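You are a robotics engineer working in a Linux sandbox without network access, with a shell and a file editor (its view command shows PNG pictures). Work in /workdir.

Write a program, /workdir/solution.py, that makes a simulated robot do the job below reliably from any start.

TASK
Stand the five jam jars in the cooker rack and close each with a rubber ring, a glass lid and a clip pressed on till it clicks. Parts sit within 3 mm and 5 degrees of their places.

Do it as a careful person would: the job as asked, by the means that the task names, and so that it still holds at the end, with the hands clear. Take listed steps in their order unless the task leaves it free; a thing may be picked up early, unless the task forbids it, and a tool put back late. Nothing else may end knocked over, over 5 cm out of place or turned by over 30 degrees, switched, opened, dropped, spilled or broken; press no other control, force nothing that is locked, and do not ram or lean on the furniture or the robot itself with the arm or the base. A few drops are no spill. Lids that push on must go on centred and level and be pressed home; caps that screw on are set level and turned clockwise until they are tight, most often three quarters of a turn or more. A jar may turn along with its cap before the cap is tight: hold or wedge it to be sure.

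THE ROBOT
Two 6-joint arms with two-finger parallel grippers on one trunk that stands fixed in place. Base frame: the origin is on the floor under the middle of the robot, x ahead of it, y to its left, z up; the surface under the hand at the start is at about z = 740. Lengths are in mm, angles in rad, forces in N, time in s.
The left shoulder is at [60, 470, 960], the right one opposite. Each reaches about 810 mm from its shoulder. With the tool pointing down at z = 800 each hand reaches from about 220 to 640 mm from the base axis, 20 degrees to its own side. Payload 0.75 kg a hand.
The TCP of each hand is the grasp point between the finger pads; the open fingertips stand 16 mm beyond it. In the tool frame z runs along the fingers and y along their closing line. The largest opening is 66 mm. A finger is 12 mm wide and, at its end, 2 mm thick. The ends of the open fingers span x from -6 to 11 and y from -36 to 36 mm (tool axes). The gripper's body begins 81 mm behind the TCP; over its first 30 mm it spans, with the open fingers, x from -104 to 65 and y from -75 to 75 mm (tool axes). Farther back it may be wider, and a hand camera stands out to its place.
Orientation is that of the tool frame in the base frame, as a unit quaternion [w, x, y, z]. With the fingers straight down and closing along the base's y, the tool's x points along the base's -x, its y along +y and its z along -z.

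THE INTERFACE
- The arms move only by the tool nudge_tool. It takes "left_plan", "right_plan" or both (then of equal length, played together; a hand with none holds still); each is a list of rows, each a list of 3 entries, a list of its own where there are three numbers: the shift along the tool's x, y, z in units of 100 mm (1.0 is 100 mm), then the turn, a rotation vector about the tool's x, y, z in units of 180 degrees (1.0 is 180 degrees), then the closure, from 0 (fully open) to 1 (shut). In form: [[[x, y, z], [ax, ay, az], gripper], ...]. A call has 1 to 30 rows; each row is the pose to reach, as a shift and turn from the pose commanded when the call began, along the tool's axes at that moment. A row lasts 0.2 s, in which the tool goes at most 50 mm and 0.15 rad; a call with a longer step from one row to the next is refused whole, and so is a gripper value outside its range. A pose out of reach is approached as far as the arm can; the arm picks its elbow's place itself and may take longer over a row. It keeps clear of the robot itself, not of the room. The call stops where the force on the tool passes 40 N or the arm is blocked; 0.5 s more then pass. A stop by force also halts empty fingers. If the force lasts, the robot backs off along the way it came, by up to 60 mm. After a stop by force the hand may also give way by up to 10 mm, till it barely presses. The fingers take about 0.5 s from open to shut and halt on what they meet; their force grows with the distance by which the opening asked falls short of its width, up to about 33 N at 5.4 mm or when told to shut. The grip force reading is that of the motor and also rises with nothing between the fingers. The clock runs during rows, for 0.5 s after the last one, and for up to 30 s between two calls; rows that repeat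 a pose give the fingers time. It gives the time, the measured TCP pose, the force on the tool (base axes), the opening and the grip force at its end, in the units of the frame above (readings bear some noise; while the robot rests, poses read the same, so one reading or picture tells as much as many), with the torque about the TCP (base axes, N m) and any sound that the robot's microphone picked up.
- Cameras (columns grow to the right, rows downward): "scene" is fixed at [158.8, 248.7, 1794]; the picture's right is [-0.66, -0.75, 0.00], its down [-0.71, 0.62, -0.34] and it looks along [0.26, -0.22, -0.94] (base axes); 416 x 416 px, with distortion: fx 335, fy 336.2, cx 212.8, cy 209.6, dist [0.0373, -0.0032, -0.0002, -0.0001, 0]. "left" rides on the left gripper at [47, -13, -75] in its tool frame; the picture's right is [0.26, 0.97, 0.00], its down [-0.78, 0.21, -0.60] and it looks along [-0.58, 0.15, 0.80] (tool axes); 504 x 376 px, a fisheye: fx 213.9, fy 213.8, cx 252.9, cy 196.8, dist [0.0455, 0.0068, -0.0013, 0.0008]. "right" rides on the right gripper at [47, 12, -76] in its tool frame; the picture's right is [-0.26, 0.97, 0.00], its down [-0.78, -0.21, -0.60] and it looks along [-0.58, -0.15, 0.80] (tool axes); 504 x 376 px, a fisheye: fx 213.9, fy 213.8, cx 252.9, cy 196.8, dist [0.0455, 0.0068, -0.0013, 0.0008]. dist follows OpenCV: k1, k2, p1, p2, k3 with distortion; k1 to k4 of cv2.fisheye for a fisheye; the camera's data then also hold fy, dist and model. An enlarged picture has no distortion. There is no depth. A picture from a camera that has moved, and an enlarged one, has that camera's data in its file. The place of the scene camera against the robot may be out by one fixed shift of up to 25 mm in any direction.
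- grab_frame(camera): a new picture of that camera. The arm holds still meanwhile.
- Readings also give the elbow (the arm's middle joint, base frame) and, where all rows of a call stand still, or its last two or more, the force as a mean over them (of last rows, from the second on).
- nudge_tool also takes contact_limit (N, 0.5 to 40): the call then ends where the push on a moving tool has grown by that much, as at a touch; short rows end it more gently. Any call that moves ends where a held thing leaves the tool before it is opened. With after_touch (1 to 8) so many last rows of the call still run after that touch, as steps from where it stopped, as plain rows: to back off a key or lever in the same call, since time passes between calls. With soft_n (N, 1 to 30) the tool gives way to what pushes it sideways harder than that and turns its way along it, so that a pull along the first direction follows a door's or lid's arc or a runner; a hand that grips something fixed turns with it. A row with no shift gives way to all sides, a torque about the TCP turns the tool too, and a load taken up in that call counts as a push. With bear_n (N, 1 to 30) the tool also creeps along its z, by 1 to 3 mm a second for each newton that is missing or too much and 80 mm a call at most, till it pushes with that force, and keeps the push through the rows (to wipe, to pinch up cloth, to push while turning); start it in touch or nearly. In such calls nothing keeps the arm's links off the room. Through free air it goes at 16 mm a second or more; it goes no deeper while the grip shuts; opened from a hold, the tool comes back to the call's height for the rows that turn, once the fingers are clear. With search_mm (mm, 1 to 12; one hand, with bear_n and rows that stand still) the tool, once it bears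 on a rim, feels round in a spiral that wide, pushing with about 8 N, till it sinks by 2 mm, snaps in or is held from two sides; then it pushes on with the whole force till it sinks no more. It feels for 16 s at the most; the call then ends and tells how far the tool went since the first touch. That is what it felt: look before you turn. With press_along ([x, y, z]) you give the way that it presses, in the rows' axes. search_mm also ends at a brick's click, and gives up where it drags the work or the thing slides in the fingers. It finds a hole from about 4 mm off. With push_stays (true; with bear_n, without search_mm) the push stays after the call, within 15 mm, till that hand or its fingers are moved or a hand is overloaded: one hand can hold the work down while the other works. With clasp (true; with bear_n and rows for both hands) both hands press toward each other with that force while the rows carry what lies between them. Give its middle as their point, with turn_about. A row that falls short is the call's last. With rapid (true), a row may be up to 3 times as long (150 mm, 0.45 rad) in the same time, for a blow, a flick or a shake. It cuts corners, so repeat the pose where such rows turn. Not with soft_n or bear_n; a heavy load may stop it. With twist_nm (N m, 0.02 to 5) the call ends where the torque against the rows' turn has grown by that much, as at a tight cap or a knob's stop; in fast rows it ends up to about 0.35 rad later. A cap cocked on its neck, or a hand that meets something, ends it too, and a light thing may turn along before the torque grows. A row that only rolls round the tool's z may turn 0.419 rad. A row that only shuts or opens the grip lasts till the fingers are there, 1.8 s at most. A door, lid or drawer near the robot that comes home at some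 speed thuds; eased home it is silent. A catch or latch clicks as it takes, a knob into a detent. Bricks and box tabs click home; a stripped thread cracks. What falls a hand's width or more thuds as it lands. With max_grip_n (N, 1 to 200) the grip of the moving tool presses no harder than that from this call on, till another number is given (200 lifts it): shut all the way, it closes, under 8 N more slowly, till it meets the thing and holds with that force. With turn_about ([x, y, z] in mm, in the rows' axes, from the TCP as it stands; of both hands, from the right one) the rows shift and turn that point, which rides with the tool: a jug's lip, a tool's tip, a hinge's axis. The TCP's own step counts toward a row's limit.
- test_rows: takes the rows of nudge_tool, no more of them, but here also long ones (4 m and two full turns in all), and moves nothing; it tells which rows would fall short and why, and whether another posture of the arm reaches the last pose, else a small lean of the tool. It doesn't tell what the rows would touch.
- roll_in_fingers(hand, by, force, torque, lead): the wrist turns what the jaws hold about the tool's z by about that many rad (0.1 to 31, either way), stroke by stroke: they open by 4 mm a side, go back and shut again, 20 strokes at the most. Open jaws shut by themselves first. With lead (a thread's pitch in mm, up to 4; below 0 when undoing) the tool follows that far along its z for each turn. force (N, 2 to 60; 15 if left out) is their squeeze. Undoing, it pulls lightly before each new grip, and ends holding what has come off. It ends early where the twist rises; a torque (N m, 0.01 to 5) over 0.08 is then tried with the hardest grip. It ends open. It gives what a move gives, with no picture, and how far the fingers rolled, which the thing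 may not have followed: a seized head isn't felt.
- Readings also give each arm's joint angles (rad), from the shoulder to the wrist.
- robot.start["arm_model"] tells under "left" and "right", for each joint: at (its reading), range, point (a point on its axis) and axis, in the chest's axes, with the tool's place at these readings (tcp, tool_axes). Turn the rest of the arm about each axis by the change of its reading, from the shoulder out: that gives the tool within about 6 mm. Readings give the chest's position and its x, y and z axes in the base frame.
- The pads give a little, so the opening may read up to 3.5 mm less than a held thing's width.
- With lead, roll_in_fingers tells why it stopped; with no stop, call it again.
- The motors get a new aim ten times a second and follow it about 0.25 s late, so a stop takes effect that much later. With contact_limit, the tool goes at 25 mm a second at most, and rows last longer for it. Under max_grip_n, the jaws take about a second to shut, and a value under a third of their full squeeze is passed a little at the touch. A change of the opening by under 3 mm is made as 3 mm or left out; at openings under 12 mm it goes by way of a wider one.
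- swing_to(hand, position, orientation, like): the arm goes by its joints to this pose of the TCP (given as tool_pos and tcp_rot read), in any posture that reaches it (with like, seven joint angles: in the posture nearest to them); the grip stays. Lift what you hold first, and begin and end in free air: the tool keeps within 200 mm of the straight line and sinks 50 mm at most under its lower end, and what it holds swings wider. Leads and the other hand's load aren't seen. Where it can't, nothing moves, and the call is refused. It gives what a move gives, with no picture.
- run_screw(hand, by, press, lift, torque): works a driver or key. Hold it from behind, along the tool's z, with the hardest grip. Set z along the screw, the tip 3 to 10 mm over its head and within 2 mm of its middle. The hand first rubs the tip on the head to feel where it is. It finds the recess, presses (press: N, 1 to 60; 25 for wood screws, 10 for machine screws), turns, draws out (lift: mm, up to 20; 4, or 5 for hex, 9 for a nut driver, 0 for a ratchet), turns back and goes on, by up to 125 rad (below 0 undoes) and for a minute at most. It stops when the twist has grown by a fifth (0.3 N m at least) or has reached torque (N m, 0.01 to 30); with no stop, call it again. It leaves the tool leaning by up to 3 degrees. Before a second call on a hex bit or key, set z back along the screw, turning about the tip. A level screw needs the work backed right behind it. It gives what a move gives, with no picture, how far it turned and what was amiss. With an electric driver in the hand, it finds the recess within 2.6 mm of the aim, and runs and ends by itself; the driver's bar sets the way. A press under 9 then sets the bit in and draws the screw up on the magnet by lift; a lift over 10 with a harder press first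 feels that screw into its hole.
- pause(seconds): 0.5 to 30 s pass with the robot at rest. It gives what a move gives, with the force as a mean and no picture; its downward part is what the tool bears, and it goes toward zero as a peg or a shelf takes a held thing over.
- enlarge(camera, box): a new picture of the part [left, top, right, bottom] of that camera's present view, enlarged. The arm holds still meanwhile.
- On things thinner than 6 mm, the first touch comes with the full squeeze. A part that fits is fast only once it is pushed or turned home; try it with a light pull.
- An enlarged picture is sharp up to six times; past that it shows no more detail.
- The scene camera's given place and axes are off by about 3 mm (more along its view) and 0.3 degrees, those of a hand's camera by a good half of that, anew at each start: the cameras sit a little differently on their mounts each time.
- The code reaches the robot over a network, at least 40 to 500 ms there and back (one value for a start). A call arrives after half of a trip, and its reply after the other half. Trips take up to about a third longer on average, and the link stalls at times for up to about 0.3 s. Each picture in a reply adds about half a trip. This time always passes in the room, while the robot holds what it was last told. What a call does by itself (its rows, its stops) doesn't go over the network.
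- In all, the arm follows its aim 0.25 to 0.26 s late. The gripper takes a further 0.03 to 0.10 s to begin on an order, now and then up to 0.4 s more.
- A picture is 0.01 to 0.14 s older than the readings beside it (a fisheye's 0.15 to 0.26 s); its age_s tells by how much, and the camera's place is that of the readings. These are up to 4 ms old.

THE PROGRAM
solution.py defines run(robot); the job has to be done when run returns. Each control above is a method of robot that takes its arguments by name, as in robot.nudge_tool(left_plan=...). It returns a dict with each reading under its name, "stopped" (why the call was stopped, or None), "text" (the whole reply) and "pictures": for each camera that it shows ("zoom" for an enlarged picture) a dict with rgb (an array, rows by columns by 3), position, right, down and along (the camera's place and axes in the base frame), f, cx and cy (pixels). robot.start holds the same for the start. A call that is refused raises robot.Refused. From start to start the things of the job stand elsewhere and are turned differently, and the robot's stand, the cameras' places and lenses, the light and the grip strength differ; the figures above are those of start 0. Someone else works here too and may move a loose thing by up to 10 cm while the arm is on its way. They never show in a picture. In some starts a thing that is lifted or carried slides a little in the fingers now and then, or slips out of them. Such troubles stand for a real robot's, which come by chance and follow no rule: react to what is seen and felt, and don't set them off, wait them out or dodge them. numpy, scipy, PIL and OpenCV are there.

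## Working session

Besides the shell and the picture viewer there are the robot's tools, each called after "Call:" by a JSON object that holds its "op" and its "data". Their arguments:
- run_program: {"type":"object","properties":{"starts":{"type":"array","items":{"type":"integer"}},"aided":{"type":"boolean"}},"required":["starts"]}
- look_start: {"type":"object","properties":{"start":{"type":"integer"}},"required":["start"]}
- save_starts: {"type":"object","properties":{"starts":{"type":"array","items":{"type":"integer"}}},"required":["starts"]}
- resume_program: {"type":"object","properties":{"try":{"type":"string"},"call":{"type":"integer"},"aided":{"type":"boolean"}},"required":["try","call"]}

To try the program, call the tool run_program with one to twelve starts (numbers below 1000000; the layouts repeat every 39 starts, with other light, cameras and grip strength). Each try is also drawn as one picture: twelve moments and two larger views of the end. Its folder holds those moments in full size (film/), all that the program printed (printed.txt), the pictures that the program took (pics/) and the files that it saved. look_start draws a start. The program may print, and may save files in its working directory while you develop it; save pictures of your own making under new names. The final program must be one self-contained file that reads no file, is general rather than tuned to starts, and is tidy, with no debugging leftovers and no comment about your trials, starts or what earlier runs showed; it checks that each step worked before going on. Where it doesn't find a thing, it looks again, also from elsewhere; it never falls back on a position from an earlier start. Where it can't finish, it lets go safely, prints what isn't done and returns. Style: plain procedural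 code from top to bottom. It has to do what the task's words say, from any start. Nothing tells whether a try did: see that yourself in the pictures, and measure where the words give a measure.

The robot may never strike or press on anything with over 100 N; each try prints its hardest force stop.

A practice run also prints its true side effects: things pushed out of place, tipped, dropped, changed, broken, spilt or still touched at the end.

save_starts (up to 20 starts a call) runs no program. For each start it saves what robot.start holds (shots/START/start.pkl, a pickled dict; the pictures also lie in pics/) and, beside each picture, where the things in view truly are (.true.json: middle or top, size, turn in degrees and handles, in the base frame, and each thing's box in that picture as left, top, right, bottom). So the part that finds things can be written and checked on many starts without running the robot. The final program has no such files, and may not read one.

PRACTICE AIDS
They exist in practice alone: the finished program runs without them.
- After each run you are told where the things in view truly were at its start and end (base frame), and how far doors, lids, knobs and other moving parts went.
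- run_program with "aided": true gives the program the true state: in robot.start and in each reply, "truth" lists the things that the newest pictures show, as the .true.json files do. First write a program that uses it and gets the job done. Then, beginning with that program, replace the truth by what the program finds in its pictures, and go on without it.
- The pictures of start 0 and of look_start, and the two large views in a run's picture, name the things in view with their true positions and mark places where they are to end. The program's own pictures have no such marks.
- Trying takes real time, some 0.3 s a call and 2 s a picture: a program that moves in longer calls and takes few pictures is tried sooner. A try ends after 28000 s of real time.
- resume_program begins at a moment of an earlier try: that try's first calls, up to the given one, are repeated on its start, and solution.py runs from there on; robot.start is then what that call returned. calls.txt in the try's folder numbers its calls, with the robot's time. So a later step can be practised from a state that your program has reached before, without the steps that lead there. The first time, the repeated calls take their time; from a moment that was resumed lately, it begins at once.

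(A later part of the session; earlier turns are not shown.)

```bash
cd /workdir && cat src/b_rack.py src/c_parts.py
```

```text
# ---------------------------------------------------------------- the rack as a landmark

PLATE = TABLE + 8.0
PLATE_RADIUS = 112.85
SOCKET_TOP = PLATE + 16.0
SOCKETS = np.array([76 * flat(np.pi / 2 + k * 2 * np.pi / 5) for k in range(5)])
HOLES = np.vstack([SOCKETS * 16 / 76, SOCKETS * 34 / 76, -SOCKETS * 34 / 76])
HANDLES = np.array([119 * flat(np.radians(angle)) for angle in (-6.5, -173.5)])
RACK = {}


def on_rack(points):
    return RACK["centre"] + np.asarray(points, float) @ rot_z(RACK["yaw"]).T


def is_sunk(point):
    """Whether a point lies low in the rack, between the jars."""
    return apart(point, RACK["centre"]) < PLATE_RADIUS + 10 and point[2] < PLATE + 50


def match_holes(view, near, within, yaws):
    """Match the rack's holes near a point; gives their model points, where they seem to be, and the rack's yaw."""
    grid = plan_grid(near, within, 0.7)
    plan = cv2.GaussianBlur(np.nan_to_num(sample(view["rgb"].astype(np.float32).min(2), project(view, grid))), (0, 0), 1.5)
    around = np.min([np.roll(plan, np.round(8 * flat(a)[:2]).astype(int), (0, 1)) for a in np.arange(8) * np.pi / 4], 0)
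    depth = np.clip(around - plan, 0, None)
    peaks = np.argwhere((depth == cv2.dilate(depth, np.ones((11, 11)))) & (depth > 12))
    peaks = peaks[np.argsort(-depth[tuple(peaks.T)])[:25]]
    if len(peaks) < 7:
        return None
    spots = grid[tuple(peaks.T)]
    best = 0.0, None, None
    for yaw in yaws:
        for size in (0.9, 0.95, 1, 1.05, 1.1):
            pattern = size * HOLES @ rot_z(yaw).T
            tries = pattern[None, None] + (spots[:, None] - pattern[None, :5])[:, :, None]
            gaps = np.linalg.norm(tries.reshape(-1, 15, 1, 3) - spots, axis=3)
            scores = np.exp(-gaps.min(2) ** 2 / 18).sum(1)
            if scores.max() > best[0]:
                best = scores.max(), gaps[scores.argmax()], yaw
    found = best[1].min(1) < 6
    if found.sum() < 9:
        return None
    return HOLES[found], spots[best[1].argmin(1)[found]], best[2]


def locate_on_rack(view, spread, reaches):
    """Shift the view's camera till the plate's edge and holes fit; also gives how many points of each fit."""
    image = brightness(view)
    points, along, outward = joined([round_outline(RACK["centre"], PLATE_RADIUS, 120)]
                                    + [round_outline(hole, 2.8, 8, -1) for hole in on_rack(HOLES)])
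    change, scale = np.zeros(6), np.r_[[spread] * 3, [spread / 200] * 3]
    for reach in reaches:
        pixels, normals = outline_pixels(shifted(view, change), points, along, outward)
        edges, good = find_edges(image, pixels, normals, reach, 12)
        edges[120:], good[120:] = find_edges(image, pixels[120:], normals[120:], min(reach, 4), 12)

        def misses(change):
            return ((project(shifted(view, change), points) - edges) * normals).sum(1)

        change = least_squares(lambda c: np.r_[misses(c)[good], 0.3 * c / scale], change, loss="cauchy",
                               f_scale=max(0.3, reach / 8), x_scale=scale).x
    fits = good & (abs(misses(change)) < 0.7)
    return shifted(view, change), fits[:120].sum(), fits[120:].sum()


def locate_afresh(view):
    """The true place of a camera that sees the empty rack and may be centimetres off."""
    match = match_holes(view, RACK["centre"], 110, RACK["yaw"] + np.radians([-12, -8, -4, 0, 4, 8, 12]))
    if match is None:
        return None
    change = least_squares(lambda c: np.r_[(project(shifted(view, c), on_rack(match[0])) - project(view, match[1])).ravel(), c[:3] / 8, c[3:] / 0.06],
                           np.zeros(6), loss="soft_l1", x_scale=[1, 1, 1, .01, .01, .01]).x
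    view, on_edge, on_holes = locate_on_rack(shifted(view, change), 30, (14, 7, 3, 2))
    return view if on_edge > 55 and on_holes > 70 else None


def pose_looking_at(hand, point, azimuth, lean, distance, high=0.42, roll=0.0):
    """A tool pose whose camera has the point this far away, high above the picture's middle."""
    axes = aim(azimuth, lean) @ rot_z(roll)
    place, camera_axes = ARM[hand]["mount"]
    ray = axes @ camera_axes @ [0, -np.sin(high), np.cos(high)]
    return point - distance * ray - axes @ place, axes


def vantage(hand, point, distance, swivel=0.0, lean=0.15, high=0.42, roll=0.0):
    """The most upright pose in easy reach from which the hand's camera sees the point, or None."""
    azimuth = heading(point - shoulder(hand)) + swivel
    for lean in np.r_[np.arange(lean, 1.0, 0.09), np.arange(lean, -0.3, -0.09)]:
        pose = pose_looking_at(hand, point, azimuth, lean, distance, high, roll)
        if joint_margin(hand, joints_to_reach(hand, pose)) > 0.05:
            return pose
    return None


def find_rack(robot):
    """Look over the table's middle till the rack's pattern of holes shows."""
    for hand, x, y in (("left", 480, 0), ("right", 480, 0), ("left", 480, 180), ("right", 480, -180), ("left", 360, 0), ("right", 600, 0)):
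        spot = np.array([x, y, PLATE])
        swing(robot, hand, joints_to_reach(hand, vantage(hand, spot, 340, lean=0.3)))
        match = match_holes(look(robot, hand, circle(spot, 190)), spot, 200, np.radians(np.arange(-126, -54, 4)))
        if match is not None:
            RACK.update(centre=(match[1] - match[0] @ rot_z(match[2]).T).mean(0), yaw=match[2])
            return hand
        park(robot, hand)
    return None


def measure_fingers(robot, hand):
    """See where the open fingertips truly are against the camera, and put the TCP there."""
    arm = ARM[hand]
    outlines = [line_outline(np.array([[9, s * 32.85, 16], [-1.35, s * 32.85, 16], [-10.9, s * 35.6, -10]]), 0.8) for s in (-1, 1)]
    view = look(robot, hand, placed(true_pose(hand), joined(outlines)[0]), 20)
    view = dict(seen_from(view, hand, LEVEL), fingers=0 * view["fingers"])
    (shift, _), found = fit_outline(view, joined(outlines), (-arm["faults"][6, :3], np.eye(3)), [3, 3, 4, 0, 0, 0])
    if found > 0.6:
        arm["mount"] = arm["mount"][0] - shift, arm["mount"][1]
        arm["located"] = [(q, (placed(seen, shift), seen[1])) for q, seen in arm["located"]]
        arm["faults"][6, :3] += shift
    return found > 0.6


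def white_balance(views):
    """The gains for red, green and blue that make the rack's plate grey."""
    points = np.vstack([circle(RACK["centre"], radius, 60) for radius in (45, 60, 75, 90, 108)])
    colours = np.vstack([sample(np.float32(view["rgb"]), project(view, points)[None])[0] for view in views])
    colours = colours[(colours.max(1) < 245) & (colours.min(1) > 60)]
    cast = np.median(colours / colours.mean(1, keepdims=True), 0)
    return cast.max() / cast


def calibrate(robot, hand):
    """Look at the rack from many postures, and learn how the arm differs from its readings."""
    arm = ARM[hand]
    for swivel, lean, distance, roll in ((0, 10, 300, 0), (0, 35, 270, 0), (35, 30, 300, 0), (60, 25, 290, 0), (20, 15, 260, 60),
                                         (0, 40, 350, 0), (-35, 30, 300, 0), (-60, 25, 290, 0), (-20, 15, 260, -60), (0, 25, 240, 0)):
        pose = vantage(hand, RACK["centre"], distance, np.radians(swivel), np.radians(lean), roll=np.radians(roll))
        if pose is None or pose[0][2] < TABLE + 125:
            continue
        swing(robot, hand, joints_to_reach(hand, pose))
        view = locate_afresh(look(robot, hand, circle(RACK["centre"], 115), 25 if arm["rough"] else 8))
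        if view is not None:
            arm["located"].append((view["q"], tool_of(view, hand)))
            arm["views"].append(view)
            fit_faults(hand)
    return len(arm["located"]) >= 4


def find_handles(views):
    """Turn the rack's frame by fifths till its handles' posts stand out from what is on both sides of them."""
    fifths = np.arange(5) * 2 * np.pi / 5
    posts = np.array([(114 + 0.3 * z) * flat(heading(handle) + side) + z * UP for handle in HANDLES for side in (-0.1, 0.1) for z in range(8, 28, 3)])
    posts, score = on_rack(posts @ undone(rot_z(fifths))), 0
    for view in views:
        side = 4.5 * np.cross(posts - view["place"], UP) / apart(posts, view["place"])[..., None]
        left, post, right = (sample(log_colours(view), project(view, posts + k * side)) for k in (-1, 0, 1))
        standing_out = np.linalg.norm(post - left, axis=2) + np.linalg.norm(post - right, axis=2) - 2 * np.linalg.norm(left - right, axis=2)
        score += np.clip(np.nan_to_num(standing_out), 0, 0.4).mean(1)
    RACK["yaw"] += fifths[score.argmax()]


# ---------------------------------------------------------------- the parts and how they look

HEIGHT = {"jar": 66.0, "ring": 2.0, "lid": 11.0, "clip": 14.0}
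FLANGE = 60.0
CIRCLES = {"socket": [(27.0, 16), (28.2, 16)],
           "jar": [(22.2, 49), (28, 60), (17.4, 66), (19, 66), (20.4, 60), (28, 54.5)],
           "ring": [(28, 2), (21.2, 2)],
           "lid": [(27.9, 10), (21.4, 5), (26.8, 11), (27.9, 0)]}
JAR_CONES = [((19.8, 5.6), (22.2, 49)), ((21.7, 0), (25, 54.5)), ((28, 54.5), (28, 60)), ((19, 60), (19, 66))]
TAB_LINE = np.array([[27.1, 7, 2], [34.5, 5.5, 2], [36, 4, 2], [36, -4, 2], [34.5, -5.5, 2], [27.1, -7, 2]])
# A clip lying on its edge: x runs from the shoulders toward the arch, y from leg to leg.
CLIP_HALF = np.array([[-26.3, 31.6], [-21.75, 27.8], [-18.3, 29.4], [0, 29.4], [0, 21.8], [12.5, 9.0]])
CLIP_LINE = np.vstack([CLIP_HALF, CLIP_HALF[::-1] * [1, -1]])
MIDDLE = {"jar": 33 * UP, "ring": UP, "lid": 5 * UP, "clip": np.array([-7.0, 0, 7])}


def clip_standing_on(a, b):
    axes = rot_y(-np.pi / 2) @ rot_z(np.pi / 2 - heading(b - a))
    return at_height(-axes @ MIDDLE["clip"], 0.2 - axes[2, :2] @ a), axes


# How a dropped part may come to rest over a point of the table: a jar on its side, a clip on any two outer corners.
UPSETS = {"jar": [(np.array([-33, 0, 21.6]), rot_y(1.457))],
          "clip": [clip_standing_on(*CLIP_LINE[[a, b]]) for a, b in ((11, 0), (0, 3), (3, 5), (5, 6))]}


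def line_outline(corners, spacing):
    points, along = [], []
    for a, b in zip(corners[:-1], corners[1:]):
        length = np.linalg.norm(b - a)
        count = max(1, int(length / spacing))
        points += [a + (b - a) * (k + 1) / (count + 1) for k in range(count)]
        along += [(b - a) / length] * count
    return np.array(points), np.array(along)


def outline_of(kind, count=72):
    """Points on a part's edges, in its own frame, and the edges' directions there."""
    if kind == "clip":
        return line_outline(np.c_[CLIP_LINE, [HEIGHT["clip"]] * len(CLIP_LINE)], 1.2)
    return joined([round_outline(height * UP, radius, count)[:2] for radius, height in CIRCLES[kind]])


def solid_outline(kind, eye):
    """As outline_of, but with a ring's tab, and with all the edges of a clip's strip that face an eye at this place."""
    points, along = outline_of(kind, 240 if kind == "ring" else 72)
    if kind == "ring":
        return joined([(points[points[:, 0] < 27], along[points[:, 0] < 27]), line_outline(TAB_LINE, 0.6)])
    if kind != "clip":
        return points, along
    across, middle = np.cross(along, UP), points - 7 * UP
    edges = [line_outline(np.array([[x, y, 0], [x, y, 14]]), 2.0) for x, y in CLIP_LINE]
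    for side, level in ((-1, -1), (-1, 1), (1, -1), (1, 1)):
        shown = (side * ((eye - middle) * across).sum(1) > 0) | (level * (eye[2] - 7) > 0)
        edges.append(((middle + 0.4 * side * across + 7 * level * UP)[shown], along[shown]))
    return joined(edges)


def cone_outline(low, high, eye):
    """The edges that an eye beside it sees of a cone about the z axis between two circles, each a radius and a height."""
    edges = []
    for (radius, height), whole in ((low, eye[2] < low[1]), (high, eye[2] > high[1])):
        points, along, outward = round_outline(height * UP, radius, 48)
        shown = whole | (((eye - points) * outward).sum(1) > 0)
        edges.append((points[shown], along[shown]))
    for side in (-1, 1):
        outward = flat(heading(eye) + side * np.arccos(min(1, low[0] / apart(eye, 0 * UP))))
        edges.append(line_outline(np.array([radius * outward + height * UP for radius, height in (low, high)]), 1.5))
    return joined(edges)


def is_upset(kind, pose):
    return kind in UPSETS and abs(pose[1][2, 2]) < 0.5


def fit_outline(view, outline, pose, spread, thin=False):
    """The pose, within about spread of the given one, at which the outline lies best on the picture's edges.

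    With thin, the outline is a thin bright line. Also gives the share of the outline that was found.
    """
    image, spread = log_colours(view), np.asarray(spread, float)
    image[view["fingers"] > 0] = np.nan
    in_sight = sample(view["fingers"], project(view, placed(pose, outline[0]))[None])[0] != 1
    points, along = (part[in_sight] for part in outline)
    if len(points) < 15:
        return pose, 0.0
    trials = np.random.default_rng(1).uniform(-1, 1, (2500, 6))
    trials[0] = 0
    total, rows = np.zeros(6), np.arange(len(points))[:, None]
    for scale in (1, 0.6, 0.35, 0.2, 0.1, 0.05, 0.025):
        pixels, normals = outline_pixels(view, placed(pose, points), along @ pose[1].T, 0 * along)
        slope = np.stack([((project(view, placed(moved(pose, 0.01 * move), points)) - pixels) * normals).sum(1) * 100
                          for move in np.diag(spread * scale)], 1)
        shifts = slope @ trials.T
        reach = int(min(abs(shifts).max(), 150)) + 8
        values = sample(image, pixels[:, None] + normals[:, None] * np.arange(-reach, reach + 0.1, 0.5)[None, :, None])
        if thin:
            side = int(round(1.6 * view["f"] / np.linalg.norm(pose[0] - view["place"]) + 2))
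            grey = values.mean(2)
            strength = np.clip(grey - np.maximum(np.roll(grey, side, 1), np.roll(grey, -side, 1)), 0, None)
        else:
            strength = np.linalg.norm(np.roll(values, 2, 1) - np.roll(values, -2, 1), axis=2) / 1.7
        strength = np.nan_to_num(strength / (strength + 0.08)).astype(np.float32)
        smooth = cv2.GaussianBlur(strength, (0, 0), sigmaX=max(0.7, shifts.std() / 4), sigmaY=1e-3)
        scores = smooth[rows, np.clip(np.round(2 * (shifts + reach)).astype(int), 0, 4 * reach)].mean(0)
        scores -= 0.004 * ((total + trials * scale) ** 2 * (spread > 0)).sum(1)
        best = trials[np.argsort(-scores)[:5]].mean(0) * scale
        pose, total = moved(pose, best * spread), total + best
    return pose, float((strength[:, 2 * reach - 1:2 * reach + 2].max(1) > 0.4).mean())


def fit_part(view, kind, pose, spread, within=LEVEL):
    """As fit_outline, for a part; the spread holds for the frame in which the part has the pose within."""
    eye = (view["place"] - pose[0]) @ pose[1]
    lying = kind == "jar" and is_upset(kind, pose)
    points, along = joined([cone_outline(*cone, eye) for cone in JAR_CONES]) if lying else solid_outline(kind, eye)
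    frame, quality = fit_outline(view, (placed(within, points), along @ within[1].T), composed(pose, inverted(within)), spread)
    return composed(frame, within), quality


def edge_directions(plan):
    """For each cell, how clearly an edge runs there and which way, as a vector at twice its normal's angle."""
    gx, gy = (np.nan_to_num(cv2.Sobel(plan, cv2.CV_32F, k, 1 - k) / 8).reshape(plan.shape[:2] + (-1,)) for k in (0, 1))
    xx, yy, xy = (cv2.GaussianBlur(g.mean(2), (0, 0), 0.8) for g in (gx * gx, gy * gy, gx * gy))
    return np.stack([xx - yy, 2 * xy]) / (xx + yy + 0.035 ** 2)


def outline_match(directions, points, along, grain):
    """How well the edges agree with the outline, for each place of its origin."""
    middle = int(44 / grain)
    kernels = np.zeros((2, 2 * middle + 1, 2 * middle + 1), np.float32)
    cells = tuple(np.round(points[:, :2].T / grain).astype(int) + middle)
    np.add.at(kernels[0], cells, along[:, 1] ** 2 - along[:, 0] ** 2)
    np.add.at(kernels[1], cells, -2 * along[:, 0] * along[:, 1])
    return sum(cv2.filter2D(d, -1, k, borderType=cv2.BORDER_CONSTANT) for d, k in zip(directions, kernels)) / len(points)


def colours_at(view, points):
    """The colours at those of the points that are in sight; black if most are hidden."""
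    image = log_colours({"rgb": view.get("plain", view["rgb"])})
    colours = sample(np.where(view["fingers"][..., None] > 0, np.nan, image), project(view, points)[None])[0]
    in_sight = np.isfinite(colours[:, 0])
    return colours[in_sight] if in_sight.mean() > 0.4 else np.zeros((1, 3))


def rubber_share(view, pose):
    return is_rubber(colours_at(view, placed(pose, circle(2 * UP, 24.6)))).mean()


def has_colour(view, kind, pose):
    """Whether jam is red, rubber orange and a lid pale green where this part would be; glare turns them white."""
    if kind == "jar":
        colours = colours_at(view, placed(pose, np.vstack([circle(49 * UP, r) for r in (10, 15, 20)])))
        return is_jam(colours).mean() > 0.15 and np.mean(is_jam(colours) | (colours.mean(1) > 4.9)) > 0.8
    if kind == "ring":
        return rubber_share(view, pose) > 0.6
    if kind == "lid":
        colours = colours_at(view, placed(pose, np.vstack([circle(10 * UP, r) for r in (8, 16, 23)])))
        red, green, blue = np.median(colours, 0)
        if pose[0][2] > PLATE + 30:
            return red - green < 0.1
        around = colours_at(view, placed(pose, circle(5 * UP, 37)))
        glaring = np.percentile(colours, 10) > 5.4 and is_table(around).mean() > 0.7
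        stands_out = green > np.percentile(around[:, 1], 30) + 0.25 or is_sunk(pose[0])
        return glaring or (-0.21 < red - green < -0.03 and green - blue < 0.15 and stands_out)
    return True


def tab_turned(view, pose):
    """A ring's pose, turned so that its x axis points along the tab, or None if no tab shows."""
    outward = circle(0 * UP, 1, 180)
    ring, *beyond = sample(log_colours(view), project(view, placed(pose, [2 * UP + r * outward for r in (25, 30.5, 32, 33.5)])))
    unlike = np.mean(beyond, 0) - ring
    alike = np.nan_to_num(np.clip(1 - np.linalg.norm(unlike - 0.5 * unlike.mean(1, keepdims=True), axis=1) / 0.25, 0, 1))
    left, tab, right = (np.mean([np.roll(alike, k + side) for k in range(-3, 4)], 0) for side in (-11, 0, 11))
    fit = tab - np.maximum(left, right)
    pose, quality = fit_outline(view, line_outline(TAB_LINE, 0.6), (pose[0], pose[1] @ rot_z(heading(outward[fit.argmax()]))), [0, 0, 0, 0, 0, 0.08])
    return pose if quality > 0.5 and fit.max() > 0.2 else None


def spot(view, kind, near, within, most=4):
    """Parts of a kind that rest at about near's height within this distance: (quality, pose), the best first."""
    grain, found = 1.3, []
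    grid = plan_grid(near, within + 36, grain)
    pixel_size = np.linalg.norm(near - view["place"]) / view["f"]
    points, along = outline_of(kind)
    if kind == "clip":
        grey = log_colours(view, 0.6).mean(2)
        ridges = cv2.morphologyEx(grey, cv2.MORPH_TOPHAT, np.ones((int(1.2 / pixel_size) * 2 + 3,) * 2))
        plan = sample(cv2.GaussianBlur(ridges, (0, 0), 0.7 / pixel_size), project(view, grid + HEIGHT[kind] * UP))
        directions, yaws = edge_directions(plan), np.radians(np.arange(0, 360, 6))
        scores = np.array([outline_match(directions, points @ rot_z(yaw).T, along @ rot_z(yaw).T, grain) for yaw in yaws])
    else:
        image, yaws = log_colours(view, max(0.8, 0.5 / pixel_size)), [0.0]
        scores = np.mean([outline_match(edge_directions(sample(image, project(view, grid + points[k, 2] * UP))),
                                        points[k:k + 72], along[k:k + 72], grain) for k in (0, 72)], 0)[None]
    best = scores.max(0) * (np.linalg.norm(grid - near, axis=2) < within)
    peaks = np.argwhere((best == cv2.dilate(best, np.ones((13, 13)))) & (best > 0.22))
    for cell in map(tuple, peaks[np.argsort(-best[tuple(peaks.T)])][:3 * most]):
        pose = grid[cell], rot_z(yaws[scores[(slice(None),) + cell].argmax()])
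        if len(found) < most and has_colour(view, kind, pose) and all(apart(pose[0], other[0]) > 30 for _, other in found):
            pose, quality = fit_outline(view, (points, along), pose, [2.5, 2.5, 0, 0, 0, 0.09 * (kind == "clip")], kind == "clip")
            if quality > 0.5:
                found.append((quality, pose))
    return sorted(found, key=lambda entry: -entry[0])


def orange_in(view):
    """Where a picture shows rubber that belongs to none of the known rings."""
    orange = np.float32(is_rubber(log_colours(view)))
    for pose in known("ring"):
        for line in [circle(UP, radius) for radius in (21, 25, 29)] + [TAB_LINE]:
            cv2.polylines(orange, [project(view, placed(pose, line)).clip(-9999, 9999).astype(np.int32)], True, 0,
                          int(6 * view["f"] / np.linalg.norm(pose[0] - view["place"])) + 1)
    return cv2.GaussianBlur(orange, (0, 0), 1.0)


def ring_by_colour(views, near, within):
    """The rough pose of a ring that lies or leans any way about here, and how well it covers the rubber in the pictures."""
    masks, rng = [orange_in(view) for view in views], np.random.default_rng(2)

    def orange(points):
        return np.mean([np.nan_to_num(sample(mask, project(view, points))) for mask, view in zip(masks, views)], 0)

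    def cover(tries, step):
        axes = undone(Rotation.from_rotvec(tries[:, 3:]).as_matrix())
        on, off = (orange(tries[:, None, :3] + np.vstack([circle(UP, 21.2 + s, 20), circle(UP, 28 - s, 21)]) @ axes) for s in (step, -step))
        return (on - off).mean(1) - 0.02 * np.maximum(apart(tries, near) - within, 0)

    points = near + rng.uniform(-1, 1, (600, 600, 3)) * [within + 25, within + 25, 50]
    points = points[(orange(points) > 0.6) & (points[..., 2] > TABLE - 5)]
    if len(points) < 10:
        return None, 0.0
    tilts = rot_z(rng.uniform(0, 2 * np.pi, 20000))[:, :, 0] * 1.5 * rng.uniform(0, 1, (20000, 1)) ** 1.5
    tries = np.c_[rng.choice(points, 20000) - Rotation.from_rotvec(tilts).apply(rng.choice(circle(UP, 24.6), 20000)), tilts]
    for step in (3.4, 3.4, 3.4, 2.7, 2, 1.5, 1.2, 1, 0.8):
        best = tries[np.argsort(-cover(tries, step))[:60]]
        across = rng.normal(0, 0.5, (3000, 1)) * (rng.choice(best, 3000) - rng.choice(best, 3000))
        tries = np.vstack([best, np.repeat(best, 50, 0) + across + step * rng.normal(0, [0.3, 0.3, 0.5, 0.02, 0.02, 0], (3000, 6))])
    return (best[0, :3], turn(best[0, 3:])), cover(best[:1], 3)[0]


def locate_ring(views, near):
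    """The pose of a ring within a finger's length of a pose, or None. A tilt looks much like its mirror image, so both are tried."""
    rough, cover = ring_by_colour(views, near[0], 25)
    if cover < 0.3:
        return None
    fits = []
    for view in views:
        ray = (view["place"] - rough[0]) / np.linalg.norm(view["place"] - rough[0])
        mirrored = 2 * (rough[1][:, 2] @ ray) * ray - rough[1][:, 2]
        for place, normal in ((rough[0], rough[1][:, 2]), (rough[0], mirrored), (rough[0], UP), (near[0], UP)):
            start = place, rot_z(heading(normal)) @ rot_y(np.arctan(apart(normal, 0 * UP) / normal[2]))
            pose = fit_outline(view, outline_of("ring"), start, [3, 3, 3] + [0.1 * (normal is not UP)] * 2 + [0])[0]
            quality = np.mean([fit_outline(other, outline_of("ring"), pose, [1, 1, 1, 0, 0, 0])[1] for other in views])
            fits.append((quality + 0.05 * (normal is UP) + 0.1 * (pose[1][:, 2] @ near[1][:, 2] - 1), pose))
    quality, pose = max(fits, key=lambda fit: fit[0])
    note(views[0], "sight", "ring", pose, quality, (near[0], rot_z(heading(pose[1][:, 0])))); say("   cover", cover, "tilt", np.degrees(np.arccos(pose[1][2, 2])))  #dev
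    if quality < 0.5 or is_known(views[0], "ring", pose, 7):
        return None
    pose = pose[0], pose[1] @ rot_z(heading(near[1][:, 0] @ pose[1]))
    return next(filter(None, (tab_turned(view, pose) for view in views)), pose)


def blobs(view, kind, centre, within):
    """The middles of patches of jam or, for a clip that shows its broad side, of narrow patches on the table; the clearest first."""
    grid = plan_grid(at_height(centre, TABLE + 24), within + 40, 2.0)
    colours = sample(log_colours(view), project(view, grid))
    mask = np.float32(is_jam(colours)) if kind == "jar" else cv2.morphologyEx(np.float32(~is_table(colours)), cv2.MORPH_TOPHAT, np.ones((13, 13)))
    density = cv2.GaussianBlur(mask, (0, 0), 7)
    peaks = (density == cv2.dilate(density, np.ones((21, 21)))) & (density > 0.12) & (apart(grid, centre) < within)
    return grid[peaks][np.argsort(-density[peaks])]


def fit_upset(view, kind, near):
    """The pose and quality of the best fit of a part that has fallen over about here, on the table or across the rack's sockets."""
    pose, quality = fit_part(view, kind, near, [4, 4, 4, 0.1, 0.1, 0])
    fits = [(pose, (quality + 0.05) * is_upset(kind, near))]
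    for place in blobs(view, kind, placed(near, MIDDLE[kind]), 45)[:2]:
        ground = at_height(place, SOCKET_TOP - 3 if apart(place, RACK["centre"]) < PLATE_RADIUS else TABLE)
        rough = [(*fit_part(view, kind, composed((ground, rot_z(yaw)), upset), [14, 14, 0, 0, 0, 0.2], upset), upset)
                 for upset in UPSETS[kind] for yaw in np.radians(np.arange(0, 360, 20))]
        for pose, _, upset in sorted(rough, key=lambda fit: -fit[1])[:6]:
            tilted, quality = fit_part(view, kind, pose, [6, 6, 10, 0, 0.3, 0.1], upset)
            fits += [fit_part(view, kind, pose, [3, 3, 2, 0, 0.03, 0.05], upset), (tilted, quality - 0.05)]
    return max(fits, key=lambda fit: fit[1])


def fit_upright(view, kind, near):
    """The pose and quality of the best fit of a part about here; it counts as level unless a tilt fits clearly better."""
    starts = [(near[0], rot_z(heading(near[1][:, 0])))] + [pose for _, pose in spot(view, kind, near[0], 22, 1)]
    pose, quality = max((fit_part(view, kind, start, [2.5, 2.5, 2, 0, 0, 0.05 * (kind == "clip")]) for start in starts), key=lambda fit: fit[1])
    for start in (pose, near) if near[1][2, 2] < 0.999 else (pose,):
        tilted, better = fit_part(view, kind, start, [4, 4, 4, 0.2, 0.2, 0])
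        if better > quality + 0.1:
            pose, quality = tilted, better
    return pose, quality * has_colour(view, kind, pose)


def locate(view, kind, near):
    """The pose of a part that lies about here, or None."""
    if kind == "ring":
        return locate_ring([view], near)
    if kind == "lid" and is_sunk(near[0]):
        view = vivid(view)
    pose, quality = fit_upright(view, kind, near if near[1][2, 2] > 0.87 else (at_height(placed(near, MIDDLE[kind]), TABLE), np.eye(3)))
    if kind in UPSETS and quality < 0.72:
        upset, better = fit_upset(view, kind, near)
        note(view, "upset", kind, upset, better, near)  #dev
        if better > max(quality + 0.1, 0.66 if kind == "clip" else 0.6):
            return upset
    note(view, "sight", kind, pose, quality, (near[0], near[1] if kind == "clip" else np.eye(3)))  #dev
    if quality < (0.72 if kind == "clip" else 0.55) or is_known(view, kind, pose):
        return None
    return pose if kind == "clip" else (pose[0], pose[1] @ rot_z(heading(near[1][:, 0] @ pose[1])))
```

```bash
cd /workdir && cat src/d_world.py src/dev.py
```

```text
# ---------------------------------------------------------------- what lies where

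KINDS = ("jar", "ring", "lid", "clip")
SEAT = {"socket": PLATE, "jar": PLATE, "ring": PLATE + FLANGE, "lid": PLATE + FLANGE + 2, "clip": PLATE + FLANGE + 13.4}
STACK_TOP = (SOCKET_TOP, PLATE + 66, PLATE + 66, PLATE + 73, PLATE + 76)
ARCH_TOP = PLATE + 87
RING_STAND = TABLE + 20.0
OVERHEAD = 895.0
CELL = 5.0
CELLS = plan_grid(np.array([550.0, 100.0, TABLE]), 800, CELL)
NOWHERE = np.zeros(CELLS.shape[:2], bool)
MAP = {"bare": NOWHERE.copy(), "board": NOWHERE, "height": 0.0 * NOWHERE, "room": 0.0 * NOWHERE, "stands": []}
PARTS = []
STACKS = []


def cell_of(points):
    return tuple(np.moveaxis(np.clip(np.round((points - CELLS[0, 0])[..., :2] / CELL).astype(int), 0, len(CELLS) - 1), -1, 0))


def is_on_the_board(part):
    return part["kind"] == "ring" and abs(part["pose"][0][2] - RING_STAND) < 6 and apart(part["pose"][0], RACK["centre"]) > PLATE_RADIUS + 15


def map_large_things():
    """Give a height to what hides much of the table: the rings' board is low, the card behind the rack rises steeply."""
    solid = cv2.morphologyEx(np.uint8(~MAP["bare"]), cv2.MORPH_OPEN, cv2.getStructuringElement(cv2.MORPH_ELLIPSE, (15, 15)))
    labels = cv2.connectedComponents(solid)[1]
    MAP["stands"] = [part["pose"][0] for part in PARTS if is_on_the_board(part)] or MAP["stands"]
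    from_stands = np.min([apart(CELLS, place) for place in MAP["stands"]], 0, initial=np.inf)
    board = (solid > 0) & ((from_stands < 120) | MAP["board"]) & np.isin(labels, [labels[cell_of(place)] for place in MAP["stands"]])
    ahead = CELLS - RACK["centre"]
    card = (solid > 0) & ~board & (ahead[..., 0] > 125) & (abs(ahead[..., 1]) < 380)
    rise = np.minimum(3 * CELL * cv2.distanceTransform(solid, cv2.DIST_L2, 5), 260)
    MAP["height"] = np.maximum(cv2.dilate(card * (TABLE + rise), np.ones((5, 5))), board * (TABLE + 10))
    MAP["room"] = CELL * cv2.distanceTransform(1 - solid, cv2.DIST_L2, 5)
    MAP["board"] = board


def board_has_moved():
    return (MAP["bare"] & (cv2.erode(np.uint8(MAP["board"]), np.ones((3, 3))) > 0)).sum() > 10


def middle_of(part):
    return placed(part["pose"], MIDDLE[part["kind"]])


def remember(kind, pose, quality, seated=False, misfits=0):
    """Note a part, how surely it was seen, whether it sits in its place, and how often it would not go on."""
    PARTS.append(dict(kind=kind, pose=pose, quality=quality, seated=seated, misfits=misfits))


def forget(part):
    PARTS[:] = [other for other in PARTS if other is not part]


def known(kind):
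    """The poses of all parts of a kind that have been noted or are in a stack."""
    return ([part["pose"] for part in PARTS if part["kind"] == kind]
            + [(at_height(stack["place"], SEAT[kind]), rot_z(stack["tab"])) for stack in STACKS if stack["done"] > KINDS.index(kind)])


def is_known(view, kind, pose, within=15):
    """Whether a sighting lies in line with a part that is known already."""
    ray = (pose[0] - view["place"]) / np.linalg.norm(pose[0] - view["place"])
    return any(np.linalg.norm(np.cross(other[0] - pose[0], ray)) < within for other in known(kind))


def parts_at(stack):
    return [part for part in PARTS if apart(part["pose"][0], stack["place"]) < 35]


def reopen(stack, seated):
    """Count the top part of a stack as loose again."""
    kind = KINDS[stack["done"] - 1]
    stack.update(done=stack["done"] - 1, tries=0, reopened=stack["reopened"] + [kind])
    remember(kind, (at_height(stack["place"], SEAT[kind]), rot_z(stack["tab"])), 2.0, seated)


def rack_cylinders(done):
    """Upright cylinders round the rack's handles and its stacks with so many parts each, as rows of x, y, radius and top."""
    rows = [(*place[:2], 15, PLATE + 35) for place in on_rack(HANDLES)]
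    rows += [(*stack["place"][:2], 29.5, STACK_TOP[count]) for stack, count in zip(STACKS, done)]
    return rows + [(*stack["place"][:2], 18, ARCH_TOP) for stack, count in zip(STACKS, done) if count == len(KINDS)]


def obstacles(without=None):
    """Cylinders round all that stands on the rack and the table, without those at a given place."""
    rows = rack_cylinders([stack["done"] for stack in STACKS]) + [(*place[:2], 27, RING_STAND + 3) for place in MAP["stands"]]
    for part in PARTS:
        points = placed(part["pose"], outline_of(part["kind"], 12)[0])
        rows.append((*middle_of(part)[:2], apart(points, middle_of(part)).max(), points[:, 2].max()))
    return np.array([row for row in np.array(rows) if without is None or apart(row, without) > 10])


def ground_under(points):
    return np.maximum(MAP["height"][cell_of(points)], np.where(apart(points, RACK["centre"]) < PLATE_RADIUS + 3, PLATE, TABLE))


def is_grounded(pose):
    return pose[0][2] < ground_under(pose[0]) + 5


def hand_points(gap):
    """Points on the fingers and on the gripper's body, in the tool frame."""
    rail = [(x, y, -81) for x in (-25, 25) for y in np.linspace(-75, 75, 7)]
    camera = [(x, y, z) for x, z in ((45, -75), (65, -75), (65, -111), (55, -150)) for y in (-38, -13, 13, 38)]
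    block = [(x, y, z) for x, z in ((-55, -81), (-80, -81), (-104, -81), (-104, -111), (-55, -150)) for y in (-30, 0, 30)]
    return np.vstack([finger_points(gap), rail, camera, block])


def clearance(poses, points, cylinders):
    """For each of many tool poses, the least distance of the tool's points from the things on the table.

    An empty socket is hollow, and an overlap with low things counts for little, as the fingertips just come to rest on them.
    """
    world = poses[0][:, None] + points @ undone(poses[1])
    ground, height = ground_under(world), world[..., 2]
    least = height - ground + 25 * ((ground < RING_STAND) & (height > ground - 3))
    for cylinder in cylinders[apart(cylinders[:, None], poses[0]).min(1) < 220]:
        beside = apart(world, cylinder) - cylinder[2]
        least = np.minimum(least, np.maximum(abs(beside + 2) - 2 if cylinder[3] == SOCKET_TOP else beside, height - cylinder[3]))
    return np.where((least < 0) & (height > TABLE - 3) & (height < RING_STAND + 5), least / 8, least).min(1)


def overhead(hand, pose):
    """The pose lifted over all that stands on the table, and drawn in a little where the arm is stretched."""
    rise = np.maximum(OVERHEAD - pose[0][..., 2:], 0)
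    outward = (pose[0] - HAND * pose[1][..., 2] - shoulder(hand)) * [1, 1, 0]
    reach = np.linalg.norm(outward, axis=-1, keepdims=True)
    return pose[0] + rise * (UP - np.clip((reach - 540) / 300, 0, 0.15) * outward / reach), pose[1]


def travel(robot, hand, goal, like=None):
    """Rise, swing over everything and come down to a pose; False if the move was stopped."""
    arm = ARM[hand]
    if true_pose(hand)[0][2] < OVERHEAD - 15 and not follow(robot, hand, [overhead(hand, true_pose(hand))], 20):
        return False
    end = joints_to_reach(hand, overhead(hand, goal), joints_to_reach(hand, goal) if like is None else like)
    points = np.vstack([hand_points(66), arm["load"]])
    for rise in np.arange(0, 0.65, 0.1):
        middle = (arm["q"] + end) / 2 + rise * np.array([0, -1, 0.5, 0, 0, 0])
        path = np.vstack([np.linspace(arm["q"], middle, 12), np.linspace(middle, end, 12)])
        room = clearance(tool_at(hand, path.T, arm["faults"]), points, obstacles())
        if room.min() > min(40, room[0] - 3, room[-1] - 3):
            break
    if (rise > 0 and not swing(robot, hand, middle)) or not swing(robot, hand, end):
        return False
    return goal[0][2] > OVERHEAD or follow(robot, hand, [goal], 20)


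def park(robot, hand):
    pose = np.array([260.0, -560.0 * SIDE[hand], 1010.0]), aim(-0.3 * SIDE[hand], 0.1)
    for _ in range(2):
        if not ARM[hand]["parked"]:
            ARM[hand]["parked"] = travel(robot, hand, pose) if STACKS else swing(robot, hand, joints_to_reach(hand, pose))
    return ARM[hand]["parked"]


def make_way_for(robot, hand):
    return park(robot, "left" if hand == "right" else "right")


def look_over(robot, centre, swivel=0.0, aside=0.0, distance=330):
    """A picture of a patch of the table from high above, or from a little aside; None where neither hand gets one."""
    for hand in sorted(SIDE, key=lambda hand: apart(centre, shoulder(hand))):
        pose = vantage(hand, centre + aside, distance, swivel, lean=0.15 if centre[0] < 700 else 0.5, high=0.5)
        if pose is not None and pose[0][2] > OVERHEAD - 15 and make_way_for(robot, hand) and travel(robot, hand, pose):
            return look(robot, hand, circle(centre + 10 * UP, 145))
    return None


def note_parts(view, centre):
    """Add the loose parts that a picture shows; of two sightings at one place the better one counts."""
    for kind, height in (("jar", TABLE), ("lid", TABLE), ("clip", TABLE), ("ring", RING_STAND), ("ring", TABLE)):
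        for quality, pose in spot(view, kind, at_height(centre, height), 170, 6):
            if kind == "ring":
                if (height == TABLE) != (is_table(colours_at(view, circle(pose[0], 8))).mean() > 0.5):
                    continue
                with_tab = tab_turned(view, pose)
                pose, quality = with_tab or pose, quality - 0.1 * (with_tab is None)
            rivals = [other for other in PARTS if apart(middle_of(other), middle_of(dict(kind=kind, pose=pose))) < 45]
            if (quality > (0.7 if kind == "clip" else 0.6) and apart(pose[0], RACK["centre"]) > PLATE_RADIUS + 15
                    and all(quality > other["quality"] for other in rivals) and (rivals or not is_known(view, kind, pose))):
                for rival in rivals:
                    forget(rival)
                remember(kind, pose, quality)


def note_stray_ring(robot, view, centre):
    """Where a picture shows a ring that is not known, look at it from two more sides and note how it lies."""
    rough, cover = ring_by_colour([view], at_height(centre, TABLE + 45), 160)
    say("stray", cover, rough and rough[0])  #dev
    if cover > 0.3 and MAP["height"][cell_of(rough[0])] < TABLE + 60:
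        views = [look_over(robot, at_height(rough[0], TABLE), aside=60 * flat(angle)) for angle in (1.2, -1.2)]
        pose = locate_ring([*filter(None, views), view], (rough[0], np.eye(3)))
        if pose is not None:
            remember("ring", pose, 1.5)


def sight(robot, hand, kind, near):
    """The pose of a part from an enlarged picture, or None if it is not about where it should be."""
    points = [circle(placed(near, MIDDLE[kind]) + side * HEIGHT[kind] / 2 * UP, 52) for side in (-1, 1)]
    return locate(look(robot, hand, np.vstack(points), 2), kind, near)


def note_upset_part(robot, view, centre, kind):
    """Enlarge what looks like a jar or a clip and belongs to nothing known, and note how it lies."""
    for place in blobs(view, kind, centre, 170)[:6]:
        taken = [middle_of(part) for part in PARTS] + [at_height(stack["place"], PLATE + 30) for stack in STACKS if stack["done"]]
        on_table = MAP["height"][cell_of(place)] < TABLE + 60 and (kind == "jar" or apart(place, RACK["centre"]) > PLATE_RADIUS + 12)
        if missing(kind) > 0 and on_table and all(apart(place, other) > 38 for other in taken):
            pose = sight(robot, view["hand"], kind, (at_height(place, TABLE), np.eye(3)))
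            if pose is not None and all(apart(placed(pose, MIDDLE[kind]), other) > 38 for other in taken):
                remember(kind, pose, 1.5)


def missing(kind):
    """How many parts of a kind are neither in the rack nor seen."""
    return len(STACKS) - len(known(kind))


def patches(shift=0.0):
    """Middles of overlapping patches that cover the table, in an order that keeps the way short."""
    return [np.array([x + shift, y + shift, TABLE]) for k, y in enumerate(range(630, -451, -180)) for x in (330, 520, 710)[::1 - k % 2 * 2]]


def survey(robot, centres, swivel=0.0, wanted=()):
    """Look over these patches, or only till no part of the wanted kinds is missing."""
    for centre in centres:
        if wanted and all(missing(kind) <= 0 for kind in wanted):
            break
        view = look_over(robot, centre, swivel)
        if view is not None:
            MAP["bare"] |= is_table(sample(log_colours(view, 1.5), project(view, CELLS))) & (apart(CELLS, centre) < 260)
            for kind in UPSETS:
                if kind in wanted:
                    note_upset_part(robot, view, centre, kind)
            if "ring" in wanted and missing("ring") > 0:
                note_stray_ring(robot, view, centre)
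            note_parts(view, centre)
            if wanted:
                drop_false_parts()


def drop_false_parts():
    """Forget what lies on the card, and the weakest sightings where there are too many."""
    PARTS[:] = sorted((part for part in PARTS if part["quality"] > 1 or MAP["height"][cell_of(part["pose"][0])] < TABLE + 20), key=lambda part: part["quality"])
    for part in PARTS[:]:
        if missing(part["kind"]) < 0:
            forget(part)


def follow_rack(view):
    """Shift the rack and its stacks to where a picture from above shows its holes, if that is elsewhere."""
    match = match_holes(view, RACK["centre"], 150, RACK["yaw"] + np.radians(np.arange(-36, 36, 4)))
    if match is None:
        return
    holes, seen = match[0] - match[0].mean(0), match[1] - match[1].mean(0)
    yaw = np.arctan2(np.cross(holes, seen)[:, 2].sum(), (holes * seen).sum())
    centre = (match[1] - match[0] @ rot_z(yaw).T).mean(0)
    say("rack seen", centre - RACK["centre"], np.degrees(wrap(yaw - RACK["yaw"])))  #dev
    if apart(centre, RACK["centre"]) + 76 * abs(wrap(yaw - RACK["yaw"])) > 3:
        for stack in STACKS:
            stack.update(place=centre + rot_z(yaw - RACK["yaw"]) @ (stack["place"] - RACK["centre"]), tab=stack["tab"] + yaw - RACK["yaw"])
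        RACK.update(centre=centre, yaw=yaw)




# ---- development only
import pickle, sys, time, traceback
np.set_printoptions(precision=1, suppress=True, linewidth=220)
LOG=[]; OUT=open('out.txt','w'); NCALL=[0]; CAP=[2200]
def say(*a):
    print(f'[{NCALL[0]}]',*[round(float(x),2) if isinstance(x,(float,np.floating)) else x for x in a],file=OUT); OUT.flush()
class Spy:
    def __init__(s,r): s.r=r; s.start=r.start; s.Refused=r.Refused; s.truth=r.start.get('truth')
    def __getattr__(s,n):
        f=getattr(s.r,n)
        def g(**kw):
            if NCALL[0]>CAP[0]: raise RuntimeError('cap')
            rep=f(**kw); NCALL[0]+=1
            if 'left_tool_pos' in rep and n!='enlarge': LOG.append(dict(n=n,call=NCALL[0],hands=[h for h in SIDE if h+'_plan' in kw or kw.get('hand')==h],rep={k:v for k,v in rep.items() if k not in ('pictures','truth','text')}))
            if 'truth' in rep: s.truth=rep['truth']
            if rep.get('stopped'): say('STOP',rep['stopped'][:200])
            for l in rep['text'].split('\n'):
                if any(w in l for w in ('sound','click','thud','heard','short','reach','slid')) and l!='heard: snap': say('TEXT',l[:200])
            return rep
        return g
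_send=send
def send(robot,hand,poses,closures=None,**o):
    n=len(LOG); r=_send(robot,hand,poses,closures,**o); LOG[-1]['cmd']=[joints_for(hand,p,ARM[hand]['q']) for p in poses]; LOG[-1]['hand']=hand; LOG[-1]['q']=ARM[hand]['q']; LOG[-1]['tag']=TAG[0]; return r
def keep(name='state'):
    A={h:dict(a,views=[]) for h,a in ARM.items()}
    pickle.dump((A,RACK,PARTS,STACKS,MAP,NCALL[0]),open(f'{name}_{NCALL[0]}.pkl','wb')); say('kept',name)
def restore(robot,path):
    a,r,p,st,m,n=pickle.load(open(path,'rb')); ARM.update(a); [x.setdefault('balance',np.ones(3)) for x in ARM.values()]; RACK.update(r); NCALL[0]=n; PARTS[:]=p; STACKS[:]=st; MAP.update(m); [s.update(reopened=s.get("reopened") if isinstance(s.get("reopened"),list) else []) for s in STACKS]; MAP["stands"]=m.get("stands") or [q["pose"][0] for q in p if q["pose"][0][2]>750 and q["pose"][0][2]<770]; [(q.setdefault('misfits',0),q.setdefault('seated',False)) for q in PARTS]
VIEWS=[]
_look=look
def look(robot,hand,points,margin=8):
    v=_look(robot,hand,points,margin); v['call']=NCALL[0]; v['tag']=TAG[0]; v['mount']=ARM[hand]['mount']; v['gap']=ARM[hand]['gap']; v['rack']=dict(RACK); v['tool']=tool_of(v,hand); VIEWS.append(v); return v
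TAG=['']
def truth(robot,name): return [t for t in robot.start['truth'] if t['name']==name]
job=run
def run(robot):
    robot=Spy(robot); t0=time.time()
    try: main(robot)
    except Exception: say(traceback.format_exc()); print('EXC')
    keep('end'); say('real',time.time()-t0,'cpu',time.process_time())
    say('DONE',[s['done'] for s in STACKS]); [v.update(fingers=v['fingers'].astype(np.uint8)) for v in VIEWS]; pickle.dump(VIEWS,open('views.pkl','wb')); pickle.dump(LOG,open('log.pkl','wb'))
def note(view,what,kind,pose,quality,expected):
    view.setdefault('fits',[]).append((kind,pose)); view.setdefault('notes',[]).append((what,kind,pose,quality,expected)); say(' ',what,kind,round(quality,2),pose[0]-expected[0],'deg',np.degrees(turn_vector(pose[1]@expected[1].T)))
def resume(robot,run):
    import glob
    f=sorted(glob.glob(f'/workdir/runs/{run}/state_*.pkl'),key=lambda f:int(f.split('_')[-1][:-4]))
    for p in f:
        a=pickle.load(open(p,'rb'))[0]
        if all(np.linalg.norm(a[h]['read'][0]-robot.start[h+'_tool_pos'])<4 for h in SIDE): restore(robot,p); return say('resumed',p)
    raise RuntimeError('no state')
```

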